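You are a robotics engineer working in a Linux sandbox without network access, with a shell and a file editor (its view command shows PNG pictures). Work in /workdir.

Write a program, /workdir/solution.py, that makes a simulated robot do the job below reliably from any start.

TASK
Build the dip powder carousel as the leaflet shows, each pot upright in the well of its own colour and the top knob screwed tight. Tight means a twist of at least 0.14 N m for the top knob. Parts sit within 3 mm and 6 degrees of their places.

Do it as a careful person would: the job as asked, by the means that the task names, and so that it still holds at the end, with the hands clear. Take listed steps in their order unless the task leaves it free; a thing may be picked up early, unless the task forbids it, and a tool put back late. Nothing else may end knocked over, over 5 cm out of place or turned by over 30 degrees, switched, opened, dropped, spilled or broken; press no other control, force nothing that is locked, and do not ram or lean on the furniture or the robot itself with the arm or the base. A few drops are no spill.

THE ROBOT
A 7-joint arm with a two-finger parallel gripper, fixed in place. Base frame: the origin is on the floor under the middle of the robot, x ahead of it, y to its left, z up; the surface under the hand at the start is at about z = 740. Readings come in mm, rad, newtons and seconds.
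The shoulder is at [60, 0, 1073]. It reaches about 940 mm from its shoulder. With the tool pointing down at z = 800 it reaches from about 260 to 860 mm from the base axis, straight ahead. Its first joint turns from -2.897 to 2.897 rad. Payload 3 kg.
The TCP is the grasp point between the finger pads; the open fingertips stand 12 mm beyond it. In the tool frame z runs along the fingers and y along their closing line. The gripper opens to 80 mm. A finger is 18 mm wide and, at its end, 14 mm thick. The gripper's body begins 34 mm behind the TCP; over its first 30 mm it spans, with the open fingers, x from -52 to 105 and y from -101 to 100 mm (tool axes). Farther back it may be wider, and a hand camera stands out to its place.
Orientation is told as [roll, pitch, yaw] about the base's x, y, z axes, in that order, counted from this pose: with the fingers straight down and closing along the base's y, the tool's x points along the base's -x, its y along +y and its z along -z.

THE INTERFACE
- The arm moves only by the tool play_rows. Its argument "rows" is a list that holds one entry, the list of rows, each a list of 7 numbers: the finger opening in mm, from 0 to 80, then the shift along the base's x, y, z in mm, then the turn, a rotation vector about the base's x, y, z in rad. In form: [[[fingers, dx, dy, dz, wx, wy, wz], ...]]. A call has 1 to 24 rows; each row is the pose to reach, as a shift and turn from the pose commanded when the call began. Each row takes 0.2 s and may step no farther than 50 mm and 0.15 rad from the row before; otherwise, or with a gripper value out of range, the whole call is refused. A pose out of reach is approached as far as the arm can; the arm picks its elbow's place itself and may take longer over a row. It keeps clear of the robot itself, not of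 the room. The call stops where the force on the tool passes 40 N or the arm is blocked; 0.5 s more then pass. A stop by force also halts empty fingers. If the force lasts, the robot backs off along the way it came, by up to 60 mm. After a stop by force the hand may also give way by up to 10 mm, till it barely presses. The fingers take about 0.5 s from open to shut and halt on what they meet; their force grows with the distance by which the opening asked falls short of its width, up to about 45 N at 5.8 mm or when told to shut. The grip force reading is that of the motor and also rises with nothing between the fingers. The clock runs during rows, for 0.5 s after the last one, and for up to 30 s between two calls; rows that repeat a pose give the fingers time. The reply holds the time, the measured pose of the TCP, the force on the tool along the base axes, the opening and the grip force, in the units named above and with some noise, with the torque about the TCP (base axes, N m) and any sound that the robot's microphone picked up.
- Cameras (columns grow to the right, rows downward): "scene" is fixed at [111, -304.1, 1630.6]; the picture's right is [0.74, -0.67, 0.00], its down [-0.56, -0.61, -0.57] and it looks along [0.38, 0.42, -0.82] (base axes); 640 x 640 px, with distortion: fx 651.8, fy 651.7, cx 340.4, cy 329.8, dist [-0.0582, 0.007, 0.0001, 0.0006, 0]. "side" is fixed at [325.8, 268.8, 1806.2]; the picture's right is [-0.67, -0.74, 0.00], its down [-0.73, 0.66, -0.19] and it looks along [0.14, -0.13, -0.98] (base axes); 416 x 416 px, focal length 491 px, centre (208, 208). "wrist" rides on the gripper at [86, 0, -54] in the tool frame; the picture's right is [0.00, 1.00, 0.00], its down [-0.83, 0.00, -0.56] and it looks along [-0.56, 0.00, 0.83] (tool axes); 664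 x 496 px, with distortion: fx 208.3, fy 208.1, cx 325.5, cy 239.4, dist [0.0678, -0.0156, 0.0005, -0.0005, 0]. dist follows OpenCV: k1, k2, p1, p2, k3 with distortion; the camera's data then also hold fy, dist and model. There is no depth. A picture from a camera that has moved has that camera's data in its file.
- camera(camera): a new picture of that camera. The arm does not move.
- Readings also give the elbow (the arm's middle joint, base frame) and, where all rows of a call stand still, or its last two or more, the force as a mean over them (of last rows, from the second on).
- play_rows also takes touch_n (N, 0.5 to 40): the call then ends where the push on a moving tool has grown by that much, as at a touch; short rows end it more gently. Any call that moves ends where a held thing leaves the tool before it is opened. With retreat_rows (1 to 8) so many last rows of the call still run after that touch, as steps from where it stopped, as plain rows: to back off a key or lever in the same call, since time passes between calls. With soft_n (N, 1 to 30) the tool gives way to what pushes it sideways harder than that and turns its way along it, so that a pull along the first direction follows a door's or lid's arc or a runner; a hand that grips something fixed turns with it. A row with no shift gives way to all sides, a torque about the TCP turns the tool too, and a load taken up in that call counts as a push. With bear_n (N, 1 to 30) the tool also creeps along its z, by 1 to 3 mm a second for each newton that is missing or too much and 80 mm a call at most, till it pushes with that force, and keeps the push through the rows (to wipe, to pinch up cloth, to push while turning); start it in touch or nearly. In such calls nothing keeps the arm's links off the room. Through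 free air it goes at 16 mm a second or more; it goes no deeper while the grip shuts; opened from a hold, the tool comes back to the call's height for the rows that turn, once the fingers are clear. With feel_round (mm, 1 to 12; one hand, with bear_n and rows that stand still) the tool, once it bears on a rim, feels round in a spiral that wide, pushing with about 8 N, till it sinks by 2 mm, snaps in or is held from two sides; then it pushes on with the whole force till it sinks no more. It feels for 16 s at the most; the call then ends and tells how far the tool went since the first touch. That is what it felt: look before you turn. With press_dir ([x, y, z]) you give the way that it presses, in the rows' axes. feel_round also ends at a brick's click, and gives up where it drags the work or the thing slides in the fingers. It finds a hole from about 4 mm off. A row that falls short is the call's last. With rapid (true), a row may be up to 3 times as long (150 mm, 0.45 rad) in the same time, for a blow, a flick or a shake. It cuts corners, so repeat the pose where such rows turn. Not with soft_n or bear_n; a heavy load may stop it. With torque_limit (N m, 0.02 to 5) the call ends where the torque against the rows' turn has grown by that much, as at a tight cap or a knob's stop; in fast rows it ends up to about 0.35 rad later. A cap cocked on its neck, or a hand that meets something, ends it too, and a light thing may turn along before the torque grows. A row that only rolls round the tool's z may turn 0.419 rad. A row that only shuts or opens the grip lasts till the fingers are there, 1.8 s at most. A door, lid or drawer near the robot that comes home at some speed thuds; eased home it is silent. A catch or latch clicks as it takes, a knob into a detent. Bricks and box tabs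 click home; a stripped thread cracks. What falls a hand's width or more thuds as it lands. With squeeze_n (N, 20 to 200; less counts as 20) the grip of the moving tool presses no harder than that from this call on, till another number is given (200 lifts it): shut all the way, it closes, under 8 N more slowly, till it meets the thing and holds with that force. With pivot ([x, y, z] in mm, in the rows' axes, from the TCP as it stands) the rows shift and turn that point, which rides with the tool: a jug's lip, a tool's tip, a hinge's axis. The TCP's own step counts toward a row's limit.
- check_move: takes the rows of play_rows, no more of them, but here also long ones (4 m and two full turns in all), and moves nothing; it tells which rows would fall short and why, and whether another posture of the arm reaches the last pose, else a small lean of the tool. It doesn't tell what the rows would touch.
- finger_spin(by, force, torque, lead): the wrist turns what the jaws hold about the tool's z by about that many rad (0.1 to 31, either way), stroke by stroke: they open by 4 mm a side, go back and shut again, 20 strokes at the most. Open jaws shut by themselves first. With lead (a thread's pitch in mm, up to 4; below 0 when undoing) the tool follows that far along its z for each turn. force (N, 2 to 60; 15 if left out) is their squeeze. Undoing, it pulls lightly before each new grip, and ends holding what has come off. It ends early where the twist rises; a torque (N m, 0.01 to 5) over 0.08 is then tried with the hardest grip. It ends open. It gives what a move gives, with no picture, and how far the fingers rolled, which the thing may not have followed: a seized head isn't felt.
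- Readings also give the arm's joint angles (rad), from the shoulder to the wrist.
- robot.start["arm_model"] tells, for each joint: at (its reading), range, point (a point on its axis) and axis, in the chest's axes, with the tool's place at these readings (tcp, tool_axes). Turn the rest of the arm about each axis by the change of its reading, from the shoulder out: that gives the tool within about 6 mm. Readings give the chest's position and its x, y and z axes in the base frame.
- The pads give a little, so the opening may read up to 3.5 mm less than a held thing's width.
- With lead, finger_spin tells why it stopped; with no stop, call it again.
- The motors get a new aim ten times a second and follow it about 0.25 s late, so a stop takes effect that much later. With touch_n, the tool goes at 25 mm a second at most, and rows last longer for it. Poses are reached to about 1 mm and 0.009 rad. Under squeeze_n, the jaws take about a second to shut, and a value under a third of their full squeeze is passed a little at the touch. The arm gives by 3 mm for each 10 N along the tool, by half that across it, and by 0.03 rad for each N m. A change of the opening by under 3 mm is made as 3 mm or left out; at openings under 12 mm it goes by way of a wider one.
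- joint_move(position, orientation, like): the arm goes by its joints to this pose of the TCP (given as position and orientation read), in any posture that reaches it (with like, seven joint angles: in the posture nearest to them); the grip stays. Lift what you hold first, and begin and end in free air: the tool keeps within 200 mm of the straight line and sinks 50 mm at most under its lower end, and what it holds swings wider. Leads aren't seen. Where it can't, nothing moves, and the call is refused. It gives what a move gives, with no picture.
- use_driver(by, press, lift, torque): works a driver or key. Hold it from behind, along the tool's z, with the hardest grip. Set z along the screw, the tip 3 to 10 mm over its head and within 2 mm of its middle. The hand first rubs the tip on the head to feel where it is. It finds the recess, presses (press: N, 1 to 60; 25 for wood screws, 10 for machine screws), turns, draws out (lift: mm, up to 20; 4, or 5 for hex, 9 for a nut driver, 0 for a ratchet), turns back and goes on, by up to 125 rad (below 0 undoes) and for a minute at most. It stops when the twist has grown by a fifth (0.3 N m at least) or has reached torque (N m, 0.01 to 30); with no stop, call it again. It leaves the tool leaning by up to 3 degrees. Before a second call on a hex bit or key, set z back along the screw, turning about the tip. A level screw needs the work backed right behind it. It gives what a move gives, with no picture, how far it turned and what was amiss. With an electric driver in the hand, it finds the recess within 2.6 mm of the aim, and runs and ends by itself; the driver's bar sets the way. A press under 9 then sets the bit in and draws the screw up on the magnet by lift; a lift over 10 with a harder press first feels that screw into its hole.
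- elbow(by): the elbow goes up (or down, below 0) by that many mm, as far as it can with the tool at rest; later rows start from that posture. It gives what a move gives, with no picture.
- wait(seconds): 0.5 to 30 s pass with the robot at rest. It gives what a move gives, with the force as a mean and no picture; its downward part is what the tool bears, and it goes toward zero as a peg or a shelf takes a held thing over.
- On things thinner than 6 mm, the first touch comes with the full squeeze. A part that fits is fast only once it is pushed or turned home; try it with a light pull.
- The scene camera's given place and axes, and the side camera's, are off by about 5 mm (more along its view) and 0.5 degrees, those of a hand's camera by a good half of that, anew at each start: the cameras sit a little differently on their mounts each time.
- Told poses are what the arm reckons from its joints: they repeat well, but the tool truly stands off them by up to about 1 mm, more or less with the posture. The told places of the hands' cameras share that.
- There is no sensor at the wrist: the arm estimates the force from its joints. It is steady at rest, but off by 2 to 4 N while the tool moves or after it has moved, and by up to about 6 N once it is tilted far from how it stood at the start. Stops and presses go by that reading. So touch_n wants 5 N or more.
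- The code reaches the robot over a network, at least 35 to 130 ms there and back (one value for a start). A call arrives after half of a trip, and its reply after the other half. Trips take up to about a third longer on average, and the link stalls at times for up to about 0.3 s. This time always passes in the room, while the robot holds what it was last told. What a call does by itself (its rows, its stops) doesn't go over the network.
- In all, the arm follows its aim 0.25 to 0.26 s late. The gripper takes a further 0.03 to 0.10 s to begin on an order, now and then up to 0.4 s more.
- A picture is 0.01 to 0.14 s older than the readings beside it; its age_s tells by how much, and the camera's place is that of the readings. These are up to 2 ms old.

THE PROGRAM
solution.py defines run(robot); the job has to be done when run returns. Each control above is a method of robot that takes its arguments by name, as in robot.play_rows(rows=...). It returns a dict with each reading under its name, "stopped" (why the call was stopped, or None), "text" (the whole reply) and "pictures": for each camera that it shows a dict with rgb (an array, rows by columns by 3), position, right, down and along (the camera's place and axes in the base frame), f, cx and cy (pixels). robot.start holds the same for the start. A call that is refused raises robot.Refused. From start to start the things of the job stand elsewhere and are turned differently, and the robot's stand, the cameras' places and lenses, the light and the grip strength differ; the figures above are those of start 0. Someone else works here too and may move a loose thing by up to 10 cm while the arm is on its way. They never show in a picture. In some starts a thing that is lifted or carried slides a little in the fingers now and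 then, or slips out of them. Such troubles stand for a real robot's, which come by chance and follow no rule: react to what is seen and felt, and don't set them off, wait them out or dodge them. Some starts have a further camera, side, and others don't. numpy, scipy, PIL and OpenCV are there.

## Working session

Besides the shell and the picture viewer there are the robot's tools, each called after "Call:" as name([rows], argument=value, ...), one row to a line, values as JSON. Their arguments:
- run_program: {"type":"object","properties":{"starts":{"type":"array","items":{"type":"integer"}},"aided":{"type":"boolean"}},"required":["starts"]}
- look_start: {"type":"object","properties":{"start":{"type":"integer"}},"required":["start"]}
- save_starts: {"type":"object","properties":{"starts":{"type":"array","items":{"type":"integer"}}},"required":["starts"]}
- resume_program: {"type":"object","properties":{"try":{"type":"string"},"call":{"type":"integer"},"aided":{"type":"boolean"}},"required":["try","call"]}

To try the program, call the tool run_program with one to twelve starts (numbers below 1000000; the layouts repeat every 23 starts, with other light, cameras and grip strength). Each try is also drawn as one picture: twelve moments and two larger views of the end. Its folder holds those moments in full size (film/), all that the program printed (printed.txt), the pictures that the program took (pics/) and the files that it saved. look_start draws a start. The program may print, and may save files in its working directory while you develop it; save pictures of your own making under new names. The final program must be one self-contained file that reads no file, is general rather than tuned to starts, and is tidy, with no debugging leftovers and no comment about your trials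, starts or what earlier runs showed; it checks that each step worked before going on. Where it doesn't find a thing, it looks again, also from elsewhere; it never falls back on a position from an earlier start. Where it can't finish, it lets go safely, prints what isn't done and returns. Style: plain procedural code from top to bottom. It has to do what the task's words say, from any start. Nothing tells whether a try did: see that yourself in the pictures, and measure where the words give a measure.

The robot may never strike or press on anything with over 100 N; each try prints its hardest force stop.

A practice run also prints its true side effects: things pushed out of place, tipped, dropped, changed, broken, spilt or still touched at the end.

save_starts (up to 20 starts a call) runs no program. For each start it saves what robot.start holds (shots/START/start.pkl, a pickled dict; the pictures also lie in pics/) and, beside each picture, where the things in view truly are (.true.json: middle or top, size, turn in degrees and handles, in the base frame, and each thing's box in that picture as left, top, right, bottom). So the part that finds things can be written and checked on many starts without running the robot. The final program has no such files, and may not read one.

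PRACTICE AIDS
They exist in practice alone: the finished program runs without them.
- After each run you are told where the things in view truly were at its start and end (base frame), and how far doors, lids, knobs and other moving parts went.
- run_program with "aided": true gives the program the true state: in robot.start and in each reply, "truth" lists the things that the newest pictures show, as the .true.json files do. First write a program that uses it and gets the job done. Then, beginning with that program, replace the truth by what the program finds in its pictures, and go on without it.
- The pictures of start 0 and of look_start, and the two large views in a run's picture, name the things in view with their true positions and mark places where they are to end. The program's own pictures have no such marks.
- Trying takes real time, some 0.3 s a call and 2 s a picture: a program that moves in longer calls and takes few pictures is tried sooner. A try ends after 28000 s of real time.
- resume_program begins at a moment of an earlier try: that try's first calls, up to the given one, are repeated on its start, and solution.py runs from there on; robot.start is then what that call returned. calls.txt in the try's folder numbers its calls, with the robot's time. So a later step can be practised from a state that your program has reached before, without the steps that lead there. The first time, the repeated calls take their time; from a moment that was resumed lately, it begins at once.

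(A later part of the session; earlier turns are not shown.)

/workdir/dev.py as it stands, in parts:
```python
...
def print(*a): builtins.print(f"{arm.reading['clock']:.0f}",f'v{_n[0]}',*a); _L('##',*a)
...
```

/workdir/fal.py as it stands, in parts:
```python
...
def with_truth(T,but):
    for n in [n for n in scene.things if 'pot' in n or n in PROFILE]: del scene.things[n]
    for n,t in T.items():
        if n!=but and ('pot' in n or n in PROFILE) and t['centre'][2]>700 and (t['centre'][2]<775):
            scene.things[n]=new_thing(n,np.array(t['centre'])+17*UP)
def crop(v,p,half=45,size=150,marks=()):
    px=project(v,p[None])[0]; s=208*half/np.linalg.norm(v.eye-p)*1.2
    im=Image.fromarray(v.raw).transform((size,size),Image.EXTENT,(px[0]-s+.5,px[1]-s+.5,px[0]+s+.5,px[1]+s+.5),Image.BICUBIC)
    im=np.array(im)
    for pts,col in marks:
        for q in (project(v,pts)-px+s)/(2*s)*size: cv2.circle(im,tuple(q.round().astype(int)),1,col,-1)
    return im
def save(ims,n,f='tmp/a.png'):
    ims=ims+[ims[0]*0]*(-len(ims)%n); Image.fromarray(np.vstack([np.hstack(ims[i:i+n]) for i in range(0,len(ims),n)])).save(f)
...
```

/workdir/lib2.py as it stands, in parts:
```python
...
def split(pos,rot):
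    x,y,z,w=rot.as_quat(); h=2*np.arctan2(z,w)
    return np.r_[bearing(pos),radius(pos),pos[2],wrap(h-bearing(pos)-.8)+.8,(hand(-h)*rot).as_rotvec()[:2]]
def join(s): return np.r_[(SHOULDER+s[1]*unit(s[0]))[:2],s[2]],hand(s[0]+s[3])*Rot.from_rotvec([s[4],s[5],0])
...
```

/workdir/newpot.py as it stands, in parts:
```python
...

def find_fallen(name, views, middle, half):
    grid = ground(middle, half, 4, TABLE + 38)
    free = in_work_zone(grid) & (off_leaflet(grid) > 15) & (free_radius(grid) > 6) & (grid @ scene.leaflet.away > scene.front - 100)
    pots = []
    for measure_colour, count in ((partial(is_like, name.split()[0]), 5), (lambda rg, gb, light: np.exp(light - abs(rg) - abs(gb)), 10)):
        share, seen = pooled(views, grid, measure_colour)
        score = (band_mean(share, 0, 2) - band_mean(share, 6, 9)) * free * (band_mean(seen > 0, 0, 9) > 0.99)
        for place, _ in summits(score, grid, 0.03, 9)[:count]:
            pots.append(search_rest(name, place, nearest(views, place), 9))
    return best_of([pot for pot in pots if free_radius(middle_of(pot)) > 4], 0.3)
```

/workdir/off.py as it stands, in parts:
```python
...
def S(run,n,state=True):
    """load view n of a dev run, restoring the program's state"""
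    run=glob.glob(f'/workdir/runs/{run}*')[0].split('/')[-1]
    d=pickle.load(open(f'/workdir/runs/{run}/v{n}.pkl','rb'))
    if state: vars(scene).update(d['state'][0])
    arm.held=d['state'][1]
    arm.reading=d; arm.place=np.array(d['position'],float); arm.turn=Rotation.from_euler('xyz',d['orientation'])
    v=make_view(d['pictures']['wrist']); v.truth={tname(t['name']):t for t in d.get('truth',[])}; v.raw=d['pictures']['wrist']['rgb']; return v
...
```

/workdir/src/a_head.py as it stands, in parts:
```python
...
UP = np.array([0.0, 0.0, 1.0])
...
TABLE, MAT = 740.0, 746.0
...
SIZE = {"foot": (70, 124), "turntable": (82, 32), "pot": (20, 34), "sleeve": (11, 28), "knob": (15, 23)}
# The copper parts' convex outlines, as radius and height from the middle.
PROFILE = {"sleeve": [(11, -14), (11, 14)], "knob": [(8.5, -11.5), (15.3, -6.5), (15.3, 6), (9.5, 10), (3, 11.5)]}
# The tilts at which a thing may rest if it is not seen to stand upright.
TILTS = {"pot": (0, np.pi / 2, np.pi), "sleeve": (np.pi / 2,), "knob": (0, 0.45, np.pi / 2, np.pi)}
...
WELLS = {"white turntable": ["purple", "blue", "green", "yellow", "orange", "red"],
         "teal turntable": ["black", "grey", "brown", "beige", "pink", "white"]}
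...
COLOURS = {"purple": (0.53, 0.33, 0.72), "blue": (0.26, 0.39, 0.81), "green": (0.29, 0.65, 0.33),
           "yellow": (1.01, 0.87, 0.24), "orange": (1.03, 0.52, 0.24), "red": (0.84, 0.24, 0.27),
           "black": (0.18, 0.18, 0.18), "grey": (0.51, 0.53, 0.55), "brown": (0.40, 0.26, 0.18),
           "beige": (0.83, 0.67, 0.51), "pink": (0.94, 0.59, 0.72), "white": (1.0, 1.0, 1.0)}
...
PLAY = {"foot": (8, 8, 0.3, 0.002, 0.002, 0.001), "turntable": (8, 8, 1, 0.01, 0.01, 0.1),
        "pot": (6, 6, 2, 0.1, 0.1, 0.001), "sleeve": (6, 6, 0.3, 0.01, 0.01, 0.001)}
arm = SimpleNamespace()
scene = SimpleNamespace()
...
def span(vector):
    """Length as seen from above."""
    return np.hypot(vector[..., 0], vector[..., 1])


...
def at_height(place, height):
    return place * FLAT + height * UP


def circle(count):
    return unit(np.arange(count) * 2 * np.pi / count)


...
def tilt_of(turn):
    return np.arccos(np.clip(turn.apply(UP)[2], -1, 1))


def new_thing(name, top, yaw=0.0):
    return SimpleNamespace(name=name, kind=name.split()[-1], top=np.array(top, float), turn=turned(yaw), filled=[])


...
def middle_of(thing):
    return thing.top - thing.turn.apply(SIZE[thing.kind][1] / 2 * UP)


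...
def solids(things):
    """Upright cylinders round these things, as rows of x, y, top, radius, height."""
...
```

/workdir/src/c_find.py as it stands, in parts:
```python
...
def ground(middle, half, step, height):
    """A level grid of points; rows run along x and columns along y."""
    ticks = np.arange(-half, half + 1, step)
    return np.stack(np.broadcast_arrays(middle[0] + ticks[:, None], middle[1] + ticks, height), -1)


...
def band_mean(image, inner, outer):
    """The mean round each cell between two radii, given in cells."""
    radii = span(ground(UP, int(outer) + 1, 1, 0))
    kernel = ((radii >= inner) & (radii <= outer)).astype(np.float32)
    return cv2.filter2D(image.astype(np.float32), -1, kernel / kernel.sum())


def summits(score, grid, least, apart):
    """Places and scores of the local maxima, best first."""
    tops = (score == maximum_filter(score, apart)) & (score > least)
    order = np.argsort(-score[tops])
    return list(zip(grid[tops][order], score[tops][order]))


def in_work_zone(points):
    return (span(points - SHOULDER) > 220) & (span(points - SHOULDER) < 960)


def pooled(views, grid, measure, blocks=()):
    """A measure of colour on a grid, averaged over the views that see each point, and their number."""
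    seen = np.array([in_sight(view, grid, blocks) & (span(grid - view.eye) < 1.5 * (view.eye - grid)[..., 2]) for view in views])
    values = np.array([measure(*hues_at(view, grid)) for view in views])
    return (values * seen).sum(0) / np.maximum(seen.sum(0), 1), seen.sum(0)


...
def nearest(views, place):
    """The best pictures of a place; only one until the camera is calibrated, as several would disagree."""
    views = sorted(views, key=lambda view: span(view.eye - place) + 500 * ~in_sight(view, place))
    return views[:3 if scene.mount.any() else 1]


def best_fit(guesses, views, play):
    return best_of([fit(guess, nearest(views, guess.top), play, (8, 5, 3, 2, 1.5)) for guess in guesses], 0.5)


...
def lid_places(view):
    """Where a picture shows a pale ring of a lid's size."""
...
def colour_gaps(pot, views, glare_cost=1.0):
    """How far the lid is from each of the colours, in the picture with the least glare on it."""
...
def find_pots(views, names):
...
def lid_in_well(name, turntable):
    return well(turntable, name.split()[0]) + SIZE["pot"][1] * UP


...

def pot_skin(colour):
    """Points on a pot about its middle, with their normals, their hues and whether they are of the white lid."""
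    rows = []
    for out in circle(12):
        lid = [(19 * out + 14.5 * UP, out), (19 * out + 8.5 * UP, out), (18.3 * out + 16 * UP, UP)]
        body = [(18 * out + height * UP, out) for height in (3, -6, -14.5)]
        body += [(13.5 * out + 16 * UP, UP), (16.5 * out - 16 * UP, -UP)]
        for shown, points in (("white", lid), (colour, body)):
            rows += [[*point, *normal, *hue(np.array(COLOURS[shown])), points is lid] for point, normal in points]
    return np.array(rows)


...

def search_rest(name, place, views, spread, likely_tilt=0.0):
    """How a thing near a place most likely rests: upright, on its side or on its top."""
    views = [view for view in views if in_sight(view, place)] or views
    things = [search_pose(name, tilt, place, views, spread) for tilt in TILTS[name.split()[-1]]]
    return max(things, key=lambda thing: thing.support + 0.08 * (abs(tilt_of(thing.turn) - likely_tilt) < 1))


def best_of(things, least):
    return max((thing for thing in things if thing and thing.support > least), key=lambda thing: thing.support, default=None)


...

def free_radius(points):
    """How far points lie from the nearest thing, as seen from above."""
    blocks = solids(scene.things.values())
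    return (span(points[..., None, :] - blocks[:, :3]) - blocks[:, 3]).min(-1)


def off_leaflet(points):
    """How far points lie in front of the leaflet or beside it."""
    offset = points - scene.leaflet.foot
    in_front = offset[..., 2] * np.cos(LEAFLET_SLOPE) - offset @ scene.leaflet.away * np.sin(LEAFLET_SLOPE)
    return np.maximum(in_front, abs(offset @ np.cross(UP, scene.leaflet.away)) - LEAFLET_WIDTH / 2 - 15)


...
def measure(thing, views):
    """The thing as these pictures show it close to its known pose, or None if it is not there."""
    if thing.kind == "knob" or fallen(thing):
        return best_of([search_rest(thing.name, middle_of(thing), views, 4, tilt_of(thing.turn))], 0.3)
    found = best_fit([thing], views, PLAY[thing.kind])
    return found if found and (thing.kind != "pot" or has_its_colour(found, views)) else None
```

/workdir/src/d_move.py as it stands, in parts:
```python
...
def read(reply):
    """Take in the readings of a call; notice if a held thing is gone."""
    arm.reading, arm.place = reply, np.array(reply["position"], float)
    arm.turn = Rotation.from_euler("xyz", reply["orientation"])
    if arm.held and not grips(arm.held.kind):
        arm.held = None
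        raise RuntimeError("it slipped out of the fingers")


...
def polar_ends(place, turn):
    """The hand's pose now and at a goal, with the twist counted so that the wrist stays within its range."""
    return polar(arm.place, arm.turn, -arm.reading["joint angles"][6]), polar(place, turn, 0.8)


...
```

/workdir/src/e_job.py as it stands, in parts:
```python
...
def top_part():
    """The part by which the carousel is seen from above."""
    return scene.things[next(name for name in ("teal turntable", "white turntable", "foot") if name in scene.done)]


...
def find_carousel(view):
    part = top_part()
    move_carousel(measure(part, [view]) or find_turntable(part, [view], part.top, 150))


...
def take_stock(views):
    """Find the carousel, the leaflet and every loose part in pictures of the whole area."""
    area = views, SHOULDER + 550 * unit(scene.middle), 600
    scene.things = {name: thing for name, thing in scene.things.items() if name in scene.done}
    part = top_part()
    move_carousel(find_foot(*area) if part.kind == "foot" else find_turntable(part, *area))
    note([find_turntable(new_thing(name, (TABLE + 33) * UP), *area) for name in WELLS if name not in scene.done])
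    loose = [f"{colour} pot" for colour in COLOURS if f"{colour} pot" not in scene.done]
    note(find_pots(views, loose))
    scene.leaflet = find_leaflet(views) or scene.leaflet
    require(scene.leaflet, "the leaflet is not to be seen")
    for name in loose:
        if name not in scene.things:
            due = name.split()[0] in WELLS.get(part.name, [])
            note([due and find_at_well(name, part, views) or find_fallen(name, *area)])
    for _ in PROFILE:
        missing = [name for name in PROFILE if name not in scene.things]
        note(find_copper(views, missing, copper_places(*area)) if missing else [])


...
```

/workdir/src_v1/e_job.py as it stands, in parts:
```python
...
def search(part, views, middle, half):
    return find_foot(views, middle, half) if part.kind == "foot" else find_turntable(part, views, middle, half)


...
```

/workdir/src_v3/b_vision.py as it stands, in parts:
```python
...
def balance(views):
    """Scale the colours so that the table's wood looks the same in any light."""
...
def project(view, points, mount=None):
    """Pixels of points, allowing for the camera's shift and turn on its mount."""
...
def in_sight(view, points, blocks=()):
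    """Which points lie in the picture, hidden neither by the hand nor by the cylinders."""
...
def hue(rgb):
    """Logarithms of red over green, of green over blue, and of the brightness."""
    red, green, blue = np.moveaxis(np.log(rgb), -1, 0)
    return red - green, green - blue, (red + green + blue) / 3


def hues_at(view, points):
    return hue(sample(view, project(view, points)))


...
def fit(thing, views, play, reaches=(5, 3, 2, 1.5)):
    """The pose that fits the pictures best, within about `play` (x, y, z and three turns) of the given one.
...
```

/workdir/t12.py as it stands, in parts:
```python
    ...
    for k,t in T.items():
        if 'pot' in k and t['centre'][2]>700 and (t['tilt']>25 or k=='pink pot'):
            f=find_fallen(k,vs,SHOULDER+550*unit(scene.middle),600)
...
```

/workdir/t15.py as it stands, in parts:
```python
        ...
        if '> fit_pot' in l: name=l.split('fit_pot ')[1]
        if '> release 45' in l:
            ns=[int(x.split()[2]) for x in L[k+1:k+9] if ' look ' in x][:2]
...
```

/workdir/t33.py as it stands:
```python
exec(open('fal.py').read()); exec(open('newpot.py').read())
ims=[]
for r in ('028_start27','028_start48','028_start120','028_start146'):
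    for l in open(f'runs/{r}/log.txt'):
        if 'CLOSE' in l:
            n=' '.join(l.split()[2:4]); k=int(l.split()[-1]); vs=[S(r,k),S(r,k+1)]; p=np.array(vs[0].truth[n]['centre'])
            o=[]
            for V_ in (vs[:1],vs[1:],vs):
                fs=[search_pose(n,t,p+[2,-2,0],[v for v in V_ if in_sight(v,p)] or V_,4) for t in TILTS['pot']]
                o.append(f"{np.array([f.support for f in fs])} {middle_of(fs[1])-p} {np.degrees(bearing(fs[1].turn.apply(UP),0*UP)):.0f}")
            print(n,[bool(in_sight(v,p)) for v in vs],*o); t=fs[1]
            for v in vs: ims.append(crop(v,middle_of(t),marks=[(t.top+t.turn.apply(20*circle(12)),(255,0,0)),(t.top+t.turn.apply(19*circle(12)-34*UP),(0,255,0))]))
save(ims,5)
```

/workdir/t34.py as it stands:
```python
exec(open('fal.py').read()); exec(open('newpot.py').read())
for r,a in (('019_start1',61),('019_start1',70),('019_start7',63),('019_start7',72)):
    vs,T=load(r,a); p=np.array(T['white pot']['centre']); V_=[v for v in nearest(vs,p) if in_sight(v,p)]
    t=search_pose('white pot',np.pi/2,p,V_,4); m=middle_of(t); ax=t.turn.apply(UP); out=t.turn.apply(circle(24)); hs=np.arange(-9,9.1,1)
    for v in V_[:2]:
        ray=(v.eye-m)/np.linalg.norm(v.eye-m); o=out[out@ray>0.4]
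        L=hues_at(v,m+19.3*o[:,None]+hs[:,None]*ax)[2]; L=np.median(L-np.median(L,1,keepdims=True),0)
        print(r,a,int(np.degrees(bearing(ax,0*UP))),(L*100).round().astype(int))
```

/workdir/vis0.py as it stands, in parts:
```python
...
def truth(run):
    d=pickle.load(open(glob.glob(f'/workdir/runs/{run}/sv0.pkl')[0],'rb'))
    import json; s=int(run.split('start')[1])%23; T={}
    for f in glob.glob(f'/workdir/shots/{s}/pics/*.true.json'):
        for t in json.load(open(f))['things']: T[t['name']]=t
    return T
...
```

```bash
cd /workdir && python3 - <<'EOF'
def sub(f,a,b):
    s=open(f).read(); assert s.count(a)==1,(f,a,s.count(a)); open(f,'w').write(s.replace(a,b))
C='src/c_find.py'; E='src/e_job.py'; A='src/a_head.py'
s=open(C).read()
i=s.index('def pot_skin('); j=s.index('def search_rest(')
s=s[:i]+'''def silhouette_steps(kind, middles, turns, view, blur):
    """How the hues change across the silhouettes of things in these poses, and the lengths of their pieces."""
    axes, (radii, heights) = turns.apply(UP)[:, None], np.transpose(PROFILE[kind])
    ray = view.eye - middles.mean(0)
    outs = Rotation.align_vectors([ray], [UP])[0].apply(circle(24))
    along = (outs * axes).sum(-1, keepdims=True)
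    across = np.sqrt(1.001 - along ** 2)
    outermost = np.argmax(radii * across + heights * along, -1)[..., None]
    corners = middles[:, None] + heights[outermost] * axes + radii[outermost] * (outs - along * axes) / across
    chords, gap = np.roll(corners, 1, 1) - corners, max(blur, np.linalg.norm(ray) / 130) * outs
    edge = np.array([corners + share * chords for share in (0.2, 0.5, 0.8)])
    steps = np.subtract(hues_at(view, edge - gap), hues_at(view, edge + gap))
    return steps, np.linalg.norm(np.cross(chords, ray), axis=-1)


def pot_likeness(name, middles, turns, view, blur):
    """How well pots in these poses agree with a picture, in their silhouettes and in their colour beside the lid's."""
    axes, spokes = turns.apply(UP)[:, None], np.einsum("nij,pj->npi", turns.as_matrix(), circle(12))
    rays = view.eye - middles[:, None]
    wanted = np.array(hue(np.array(COLOURS[name.split()[0]]))) * [1, 1, 0.4]

    def shown(radius, height):
        return np.stack(hues_at(view, middles[:, None] + radius * spokes + height * axes), -1)

    def match(white, tinted):
        step = (tinted - white) * [1, 1, 0.4]
        share = (step @ wanted / (wanted @ wanted + 1e-6)).clip(0.65, 1.15)
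        error = np.linalg.norm(step - share[..., None] * wanted, axis=-1) / (0.1 + 0.15 * np.linalg.norm(wanted))
        return 1 / (1 + error ** 4 + (span(white - 0.03) / 0.2) ** 4 + np.exp(-6 * (white[..., 2] + 1.3)))

    def facing(normals):
        return ((normals * rays).sum(-1) / np.linalg.norm(rays, axis=-1) - 0.15).clip(1e-6) * (normals[..., 2] > -0.3)

    lid, body, bottom = shown(20, 8.5), shown(19, 3), shown(16, -17)
    seam = np.tanh((np.minimum(lid, body) - shown(19.3, 5.6))[..., 2].clip(0) / 0.08)
    daylight = np.clip(bottom[..., 2].mean() - wanted[2] / 0.4, -0.9, -0.1) * UP
    parts = [(match(lid, body) * (1 + 0.3 * seam) + match(shown(20, 14.5), shown(19, -14.5)), facing(spokes), 2),
             (match(shown(18.3, 17), shown(14, 17)), 0.4 * facing(axes), 1),
             (match(daylight, bottom), 0.4 * facing(-axes), 1)]
    colours = sum((found * weight).mean(1) for found, weight, _ in parts) / sum(
        count * weight.mean(1) for _, weight, count in parts)
    steps, lengths = silhouette_steps("pot", middles, turns, view, blur)
    edges = np.tanh(np.einsum("c...,c->...", steps ** 2, [64, 64, 9])).mean(0)
    return colours * np.average(edges, 1, lengths) ** 2


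def copper_likeness(name, middles, turns, view, blur):
    """How well sleeves or knobs in these poses agree with a picture, in their silhouettes and their dark bores."""
    axes, spokes = turns.apply(UP)[:, None], np.einsum("nij,pj->npi", turns.as_matrix(), circle(8))
    (rg, gb, _), lengths = silhouette_steps(name, middles, turns, view, blur)
    score = np.average(np.tanh((rg - 0.3 * gb) / 0.08).mean(0), 1, lengths) - 0.15
    ray = view.eye - middles.mean(0)
    for end in (-1, 1):
        face = middles[:, None] + end * SIZE[name][1] / 2 * axes
        inner, outer = (hues_at(view, face + radius * spokes)[2] for radius in (1.5, 7))
        hole = (2 * (np.median(outer, 1).clip(max=-0.5) - inner.mean(1))).clip(0, 1)
        facing = (end * axes[:, 0] @ ray / np.linalg.norm(ray) - 0.25).clip(0)
        score += facing / 2 * (-hole if name == "knob" and end > 0 else hole - 0.5)
    return score


def search_pose(name, tilt, place, views, spread):
    """The pose with this tilt near a place that fits the pictures best, by a narrowing random search."""
    thing, random = new_thing(name, place), np.random.default_rng(0)
    radius, height = SIZE[thing.kind]
    rise = radius if np.sin(tilt) > 0.9 else height / 2
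    likeness = copper_likeness if name in COPPER else pot_likeness
    poses = np.c_[np.tile(at_height(place, TABLE + 3 + rise), (24, 1)), np.arange(24) * np.pi / 12]
    for scale in 0.55 ** np.arange(6):
        poses = np.repeat(poses, 10, 0) + scale * random.normal(size=(240, 4)) * [spread, spread, 2, 0.3]
        poses[:, 2] = poses[:, 2].clip(TABLE + rise, MAT + rise)
        poses[::10, 3] += np.pi
        turns = Rotation.from_euler("yz", np.c_[np.full(240, tilt), poses[:, 3]])
        blur = max(1.2, spread / 2 * scale)
        scores = np.mean([likeness(name, poses[:, :3], turns, view, blur) for view in views], 0)
        best = np.argsort(-scores)[:24]
        poses = poses[best]
    if tilt > 1:
        thing.turn = turns[best[0]]
    thing.top, thing.support = poses[0, :3] + thing.turn.apply(height / 2 * UP), scores.max()
    return thing


'''+s[j:]
i=s.index('def find_fallen('); j=s.index('def free_radius(')
s=s[:i]+'''def paleness(rg, gb, light):
    return np.exp(light - abs(rg) - abs(gb))


def find_fallen(name, views, middle, half):
    """Search for a pot that shows no lid from above, at spots of its colour and at pale ones."""
    grid = ground(middle, half, 4, TABLE + 38)
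    free = in_work_zone(grid) & (off_leaflet(grid) > 15) & (free_radius(grid) > 6)
    pots = []
    for measure_colour, count in ((partial(is_like, name.split()[0]), 6), (paleness, 14)):
        share, seen = pooled(views, grid, measure_colour)
        score = (band_mean(share, 0, 2) - band_mean(share, 6, 9)) * free * (band_mean(seen > 0, 0, 9) > 0.99)
        for place, _ in summits(score, grid, 0.03, 9)[:count]:
            pots.append(search_rest(name, place, nearest(views, place), 9))
    return best_of([pot for pot in pots if free_radius(middle_of(pot)) > 4], 0.25)


'''+s[j:]
open(C,'w').write(s)
sub(C,"views, 4, tilt_of(thing.turn))], 0.3)","views, 4, tilt_of(thing.turn))], 0.25)")
sub(A,'''# The copper parts' convex outlines, as radius and height from the middle.
PROFILE = {"sleeve": [(11, -14), (11, 14)], "knob": [(8.5, -11.5), (15.3, -6.5), (15.3, 6), (9.5, 10), (3, 11.5)]}
''','''COPPER = ("sleeve", "knob")
# The small parts' convex outlines, as radius and height from the middle.
PROFILE = {"pot": [(18.5, -17), (20, 6), (20, 16), (19, 17)], "sleeve": [(11, -14), (11, 14)],
           "knob": [(8.5, -11.5), (15.3, -6.5), (15.3, 6), (9.5, 10), (3, 11.5)]}
''')
sub(E,"for _ in PROFILE:","for _ in COPPER:"); sub(E,"for name in PROFILE if","for name in COPPER if")
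EOF
sed -i 's/in PROFILE/in COPPER/g' fal.py; OMP_NUM_THREADS=1 python3 t31.py; sed -i "s/; exec(open('newpot.py').read())//" t34.py t33.py; python3 t34.py | cut -c1-20 | tr '\n' ' '; cat t23.py
```

```text
start1.61 yel 96/1 gre 91/1 pur 78/26 whi 85/30 bro 77/25 gre 72/32 bla 71/43
start1.70 yel 96/1 gre 95/1 pur 78/3 whi 88/36 bro 85/22 gre 70/35 bla 74/46
start6.60 red 96/1 yel 87/2 blu 52/20 whiU 0/80!(1,0) bro 87/17 greU 59/25
start6.69 red 91/1 yel 81/11 blu 52/14 whiU 0/84!(1,0) bro 77/22 greU 57/26
start7.63 red 76/1 yel 92/1 gre 86/1 purU 71/1 whi 90/32 bei 86/23 bro 57/26 gre 87/20 bla 70/45
start7.72 red 95/1 yel 92/1 gre 84/1 purU 75/1 whi 95/47 bei 83/27 bro 58/37 gre 75/27 bla 80/42
start27.68 bla 65/30
start27.78 bla 68/33
start27.88 bla 69/24
start27.43 bla 56/19
start27.52 bla 52/31
start48.44 bro 65/19 gre 79/24
start48.53 bro 66/20 gre 83/23
start120.43 gre 83/27
start120.52 gre 81/18
start146.44 bei 37/32
start146.53 bei 45/28
019_start1 61 155 [  019_start1 61 155 [  019_start1 70 154 [  019_start1 70 154 [  019_start7 63 -165 [ 019_start7 63 -165 [ 019_start7 72 -166 [ 019_start7 72 -166 [ from off import *
t0=time.time()
# full stock from first surveys and from the last survey of the drop runs
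for r in sorted(glob.glob('runs/018_start[16]')+glob.glob('runs/02[012]_*')):
    r=r[5:]; N=len(glob.glob(f'runs/{r}/v*.pkl')); drop=r.startswith('022')
    S(r,N if drop else 16); st=dict(vars(scene)); old=scene.things.get('knob')
    vs=[S(r,n,False) for n in (range(N-8,N+1) if drop else range(1,10))]
    T={}
    for v in vs: T.update(v.truth)
    if not T: continue
    scene.things={n:T2(t) for n,t in T.items() if n not in ('sleeve','leaflet') and n.split()[-1] in SIZE}
    P=copper_places(vs,SHOULDER+550*unit(scene.middle),600)
    print('    ',[(p[:2].astype(int).tolist(),[round(float(search_rest(n,p,nearest(vs,p),4).support),2) for n in ('sleeve','knob')]) for p in P])
    s=find_copper('sleeve',vs,P); note([s]); k=find_copper('knob',vs,P)
    print(r,len(P),'sleeve',s and (middle_of(s)-T['sleeve']['centre'] if 'sleeve' in T else 'FALSE',round(tilt_of(s.turn),1),round(float(s.support),2)),T.get('sleeve',{}).get('tilt'),'knob',k and (k.top,round(tilt_of(k.turn),1),round(float(k.support),2)),old and span(old.top-k.top).round())
print(time.time()-t0)
for r in sorted(glob.glob('runs/018_*')+glob.glob('runs/02[01]_*')):
    L=open(r+'/log.txt').read().split('\n')
    ks=[k for k,l in enumerate(L) if '> fit_knob' in l]
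    if not ks: continue
    ns=[int(l.split()[2]) for l in L[ks[0]:] if ' look ' in l][:3]
    if len(ns)<3 or 'start9' in r: continue
    v0=S(r[5:],ns[0]); v1=S(r[5:],ns[1]); k=scene.things['knob']
    f=lambda vs,k:np.array([search_pose('knob',t,middle_of(k),vs,4).support for t in TILTS['knob']])
    print(r[5:],f([v0],k),f([v1],k),f([v0,v1],k),end=' ')
    v=S(r[5:],ns[2]); k=scene.things.get('knob'); print(k and f([v],k))
```

```bash
cd /workdir && cat > reg.py <<'EOF'
exec(open('off.py').read())
import sys
def job(x):
    r,a,k=x; S(r,k); old=scene.things.get('knob'); mount=scene.mount; vs=[S(r,n,False) for n in range(a,a+9)]; T={}
    for v in vs: T.update(v.truth); v.held=solids([])
    out=[]
    if a==1:
        scene.done={'foot'}; scene.things={'foot':new_thing('foot',864*UP)}
        if k==9: balance(vs)
        scene.mount=np.zeros(6)
        try:
            take_stock(vs); out.append('pre '+' '.join(f"{scene.things[n].support:.2f}" if n in scene.things else 'MISS' for n in ('foot',*WELLS)))
        except RuntimeError as e: out.append(str(e))
        scene.mount=mount
        if k==9: return f'{r} {out}'
    take_stock(vs); lo=9
    for n,t in T.items():
        if n in scene.done or n.split()[-1] not in SIZE or t['centre'][2]<700: continue
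        f=scene.things.get(n)
        if not f: out.append(f'MISS {n}'); continue
        e=middle_of(f)-t['centre']
        if span(e)>3.5 or abs(np.degrees(tilt_of(f.turn))-t['tilt'])>25: out.append(f"BAD {n} {e} {tilt_of(f.turn):.1f}/{t['tilt']}")
        if 'pot' in n: lo=min(lo,f.support)
    kb,sl=scene.things.get('knob'),scene.things.get('sleeve')
    return f"{r} {a} {' | '.join(out)} potmin {lo:.2f} sl {sl and round(getattr(sl,'support',0),2)} knob {kb and (round(float(kb.support),2),round(float(tilt_of(kb.turn)),1),old and int(span(middle_of(old)-middle_of(kb))))}"
J=[]
for pat in sys.argv[1:]:
    for r in sorted(glob.glob(f'runs/{pat}')):
        r=r[5:]; N=len(glob.glob(f'runs/{r}/v*.pkl'))
        J.append((r,1,15 if N>15 else 9))
        if r.startswith('022'): J[-1]=(r,N-8,N)
from multiprocessing import Pool
with Pool(2) as P:
    for l in P.imap(job,J): print(l)
EOF
time OMP_NUM_THREADS=1 python3 reg.py '02[01278]_*' 2>&1 | cut -c1-200
```

```text
multiprocessing.pool.RemoteTraceback: 
"""
Traceback (most recent call last):
  File "/workdir/reg.py", line 12, in job
    take_stock(vs); out.append('pre '+' '.join(f"{scene.things[n].support:.2f}" if n in scene.things else 'MISS' for n in ('foot',*WELLS)))
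                                      ~~~~~~~~^^^^^^^^^^^^^^^^^^^^^^^^^^^^^^^^^^^^^^^^^^^^^^^^^^^^^^^^^^^^^^^^^^^^^^^^^^^^^^^^^^^^^^^^^^^^
  File "/workdir/reg.py", line 12, in <genexpr>
    take_stock(vs); out.append('pre '+' '.join(f"{scene.things[n].support:.2f}" if n in scene.things else 'MISS' for n in ('foot',*WELLS)))
                                                  ^^^^^^^^^^^^^^^^^^^^^^^
AttributeError: 'types.SimpleNamespace' object has no attribute 'support'
"""

The above exception was the direct cause of the following exception:

Traceback (most recent call last):
  File "/workdir/reg.py", line 34, in <module>
    for l in P.imap(job,J): print(l)
             ~~~~~~^^^^^^^
AttributeError: 'types.SimpleNamespace' object has no attribute 'support'
real	0m14.012s
user	0m26.419s
sys	0m0.745s
```

```bash
cd /workdir && sed -i "s/for n in ('foot',\*WELLS)/for n in WELLS/" reg.py; time OMP_NUM_THREADS=1 python3 reg.py '02[01278]_*' 2>&1 | cut -c1-200
```

```text
020_start2 1 pre 1.00 1.00 potmin 0.91 sl 0.98 knob (0.73, 0.0, 5)
020_start8 1 pre 0.99 0.94 potmin 0.93 sl 1.0 knob (0.8, 0.0, 2)
021_start10 1 pre 1.00 0.96 potmin 0.81 sl 0.94 knob (0.76, 0.0, 5)
021_start11 1 pre 1.00 0.99 potmin 0.89 sl 0.92 knob (0.72, 0.0, 1)
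021_start3 1 pre 1.00 1.00 potmin 0.89 sl 1.0 knob (0.71, 0.0, 6)
021_start4 1 pre 1.00 0.99 potmin 0.85 sl 0.85 knob (0.76, 0.0, 3)
021_start5 1 pre 1.00 0.97 potmin 0.89 sl 0.98 knob (0.69, 0.0, 6)
021_start9 1 pre 1.00 1.00 potmin 0.90 sl 0.89 knob (0.75, 0.0, 8)
022_start0 33  potmin 0.79 sl 0.79 knob (0.63, 0.0, 3)
022_start1 33  potmin 0.90 sl 0.72 knob (0.61, 0.0, 0)
022_start10 42  potmin 0.84 sl 0.74 knob (0.69, 0.0, 0)
022_start4 33  potmin 9.00 sl 0.99 knob (0.76, 1.6, 0)
022_start6 30  potmin 0.91 sl 0.75 knob (0.73, 1.6, 4)
022_start7 35  potmin 0.87 sl 0.8 knob (0.76, 0.0, 30)
027_start23 1 pre 1.00 0.98 potmin 0.91 sl 0.95 knob (0.8, 0.0, 0)
027_start27 1 pre 1.00 0.95 potmin 0.91 sl 0.89 knob (0.73, 0.0, 0)
027_start33 1 pre 1.00 0.97 potmin 0.57 sl 0.95 knob (0.71, 0.0, 0)
027_start9 1 pre 1.00 1.00 potmin 0.91 sl 0.93 knob (0.75, 0.0, 0)
028_start120 1 pre 1.00 1.00 potmin 0.82 sl 0.83 knob (0.68, 0.0, 0)
028_start146 1 pre 1.00 0.96 potmin 0.87 sl 0.99 knob (0.82, 0.0, 0)
028_start27 1 pre 1.00 0.94 potmin 0.93 sl 0.85 knob (0.73, 0.0, 0)
028_start48 1 pre 1.00 1.00 potmin 0.94 sl 1.0 knob (0.72, 0.0, 0)
028_start74 1 pre 1.00 0.99 potmin 0.91 sl 0.92 knob (0.7, 0.0, 0)
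028_start99 ['pre 0.96 1.00']
real	5m6.729s
user	9m41.404s
sys	0m11.367s
```

```bash
cd /workdir && cat > t35.py <<'EOF'
exec(open('fal.py').read())
v1=S('028_start74',26); v2=S('028_start74',27); th=scene.things['pink pot']; print(th.top,v1.truth['pink pot']['centre'],v2.truth['pink pot']['centre'])
S('027_start33',15); vs=[S('027_start33',n,False) for n in range(1,10)]; T={}
for v in vs: T.update(v.truth)
loose=[f'{c} pot' for c in COLOURS]
for n in loose+list(COPPER): scene.things.pop(n,None)
F={t.name for t in find_pots(vs,loose)}
for n in set(loose)-F:
    p=np.array(T[n]['centre'])+17*UP; f=best_fit([new_thing(n,p)],vs,[8,8,4,.2,.2,.001]); print(n,f.support,colour_gaps(f,vs)[n.split()[0]],[m.sought for m in f.matches],[(round(float(s),2)) for v in vs for q,s in lid_places(v) if span(q-p)<8])
    save([crop(v,p,size=200) for v in nearest(vs,p)],3)
print(sorted([round(float(s),2) for v in vs for q,s in lid_places(v)])[::-1][::10])
EOF
python3 t35.py
```

```text
[248. 566. 780.] [248.0, 566.0, 763.0] [248.0, 566.0, 763.0]
black pot 0.625 0.07061136437632996 [np.int64(64), np.int64(64), np.int64(64)] [0.32, 0.43, 0.59, 0.96, 0.87, 0.75]
red pot 0.7183908045977011 0.04193209719684421 [np.int64(64), np.int64(46), np.int64(64)] [0.8, 0.84, 0.78, 1.01, 0.63]
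[1.24, 0.92, 0.82, 0.68, 0.48, 0.31, 0.22, 0.16, 0.14, 0.13, 0.12, 0.11]
```

View /workdir/tmp/a.png

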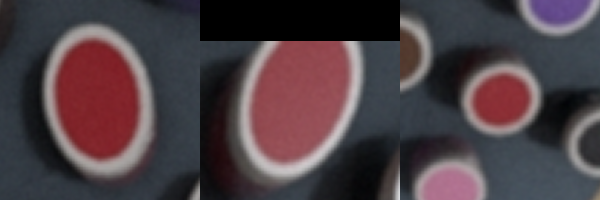

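```bash
cd /workdir && cat > t35.py <<'EOF'
exec(open('fal.py').read())
v1=S('028_start74',26); v2=S('028_start74',27); th=scene.things['pink pot']
f=best_fit([th],[v2],PLAY['pot']); print(f.support,colour_gaps(f,[v2])['pink'],colour_gaps(f,[v2],.1)['pink'])
import re
for r in sorted(glob.glob('runs/02[017]_*')):
    L=open(r+'/log.txt').read().split('\n'); name=None; rel=False; rows=[]; rows2=[]; k=0
    for l in L:
        m=re.search(r'> fit_(\w+) (.*)',l)
        if m: name=m.group(2) if m.group(1)=='pot' else None; rel=False; k=0
        if '> survey' in l: name=None
        if '> release 45' in l: rel=True
        if name and ' look ' in l:
            k+=1
            if not rel and k>2: continue
            v=S(r[5:],int(l.split()[2]))
            if rel:
                try: find_carousel(v)
                except RuntimeError: continue
                top=lid_in_well(name,top_part()); pot=fit(new_thing(name,top),[v],[5,5,3,.15,.15,.001],(4,3,2,1.5))
                rows.append([-pot.support,span(pot.top-top),abs(pot.top[2]-top[2]),tilt_of(pot.turn),colour_gaps(pot,[v],.1)[name.split()[0]]]); name=None
            elif name in scene.things:
                f=best_fit([scene.things[name]],[v],PLAY['pot'])
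                if f: rows2.append([-f.support,colour_gaps(f,[v],.1)[name.split()[0]]])
    print(r[5:],len(rows),np.max(rows,0),'take',np.max(rows2,0))
EOF
python3 t35.py
```

```text
Traceback (most recent call last):
  File "/workdir/t35.py", line 3, in <module>
    f=best_fit([th],[v2],PLAY['pot']); print(f.support,colour_gaps(f,[v2])['pink'],colour_gaps(f,[v2],.1)['pink'])
                                             ^^^^^^^^^
AttributeError: 'NoneType' object has no attribute 'support'
```

```bash
cd /workdir && sed -i '3s/.*/f=fit(th,[v2],PLAY["pot"],(8,5,3,2,1.5)); print(f.support,f.sought,f.top,th.top); draw(v2,[f],3,(230,160,430,330)).save("tmp\/a.png")/' t35.py && python3 t35.py
```

```text
0.0 0 [248. 566. 780.] [248. 566. 780.]
020_start2 12 [-0.89  2.14  1.59  0.03  0.26] take [-0.84  0.14]
020_start8 12 [-0.88  3.27  2.73  0.04  0.12] take [-0.67  0.13]
021_start10 12 [-0.81  2.85  2.59  0.04  0.11] take [-0.69  0.18]
021_start11 12 [-0.86  1.73  1.49  0.03  0.13] take [-0.79  0.13]
021_start3 12 [-0.89  2.    1.82  0.03  0.13] take [-0.62  0.13]
021_start4 12 [-0.88  2.43  2.39  0.02  0.14] take [-0.53  0.1 ]
021_start5 12 [-0.81  2.67  2.3   0.04  0.15] take [-0.61  0.13]
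021_start9 12 [-0.86  1.85  1.49  0.02  0.12] take [-0.75  0.15]
027_start23 12 [-0.89  3.08  2.54  0.03  0.13] take [-0.56  0.13]
027_start27 6 [-0.86  2.18  3.17  0.03  0.26] take [-0.75  0.19]
027_start33 12 [-0.81  3.25  3.25  0.04  0.13] take [-0.64  0.18]
027_start9 4 [-0.98  1.56  1.59  0.02  0.04] take [-0.91  0.12]
```

View /workdir/tmp/a.png

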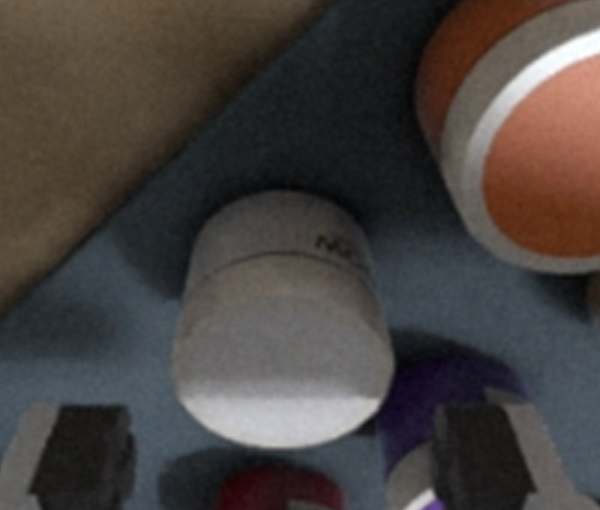

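```bash
cd /workdir && cat > t36.py <<'EOF'
exec(open('fal.py').read())
v1=S('028_start74',26); print(arm.place,arm.reading['orientation'],v1.eye); v2=S('028_start74',27); print(arm.place,arm.reading['orientation'],v2.eye,arm.reading['joint angles'],project(v2,np.array([[248,566,780.]])), in_sight(v2,np.array([[248,566,780.]])))
print({n:t.top for n,t in scene.things.items() if span(t.top-arm.place)<90})
save([v1.raw,v2.raw],2)
EOF
python3 t36.py
```

```text
[206.1 432.7 915.4] [-0.004, -0.002, 1.595] [207.4 346.8 969.9]
[205.7 434.5 802.1] [0.007, 0.005, 1.594] [207.7 348.9 857.1] [1.096, 0.311, 0.129, 2.517, -0.106, 0.325, -0.272] [[271.26 393.25]] [False]
{'white pot': array([205.1 , 434.66, 779.  ]), 'purple pot': array([161., 479., 780.]), 'beige pot': array([117., 435., 780.]), 'red pot': array([204., 523., 780.]), 'orange pot': array([162., 390., 780.])}
```

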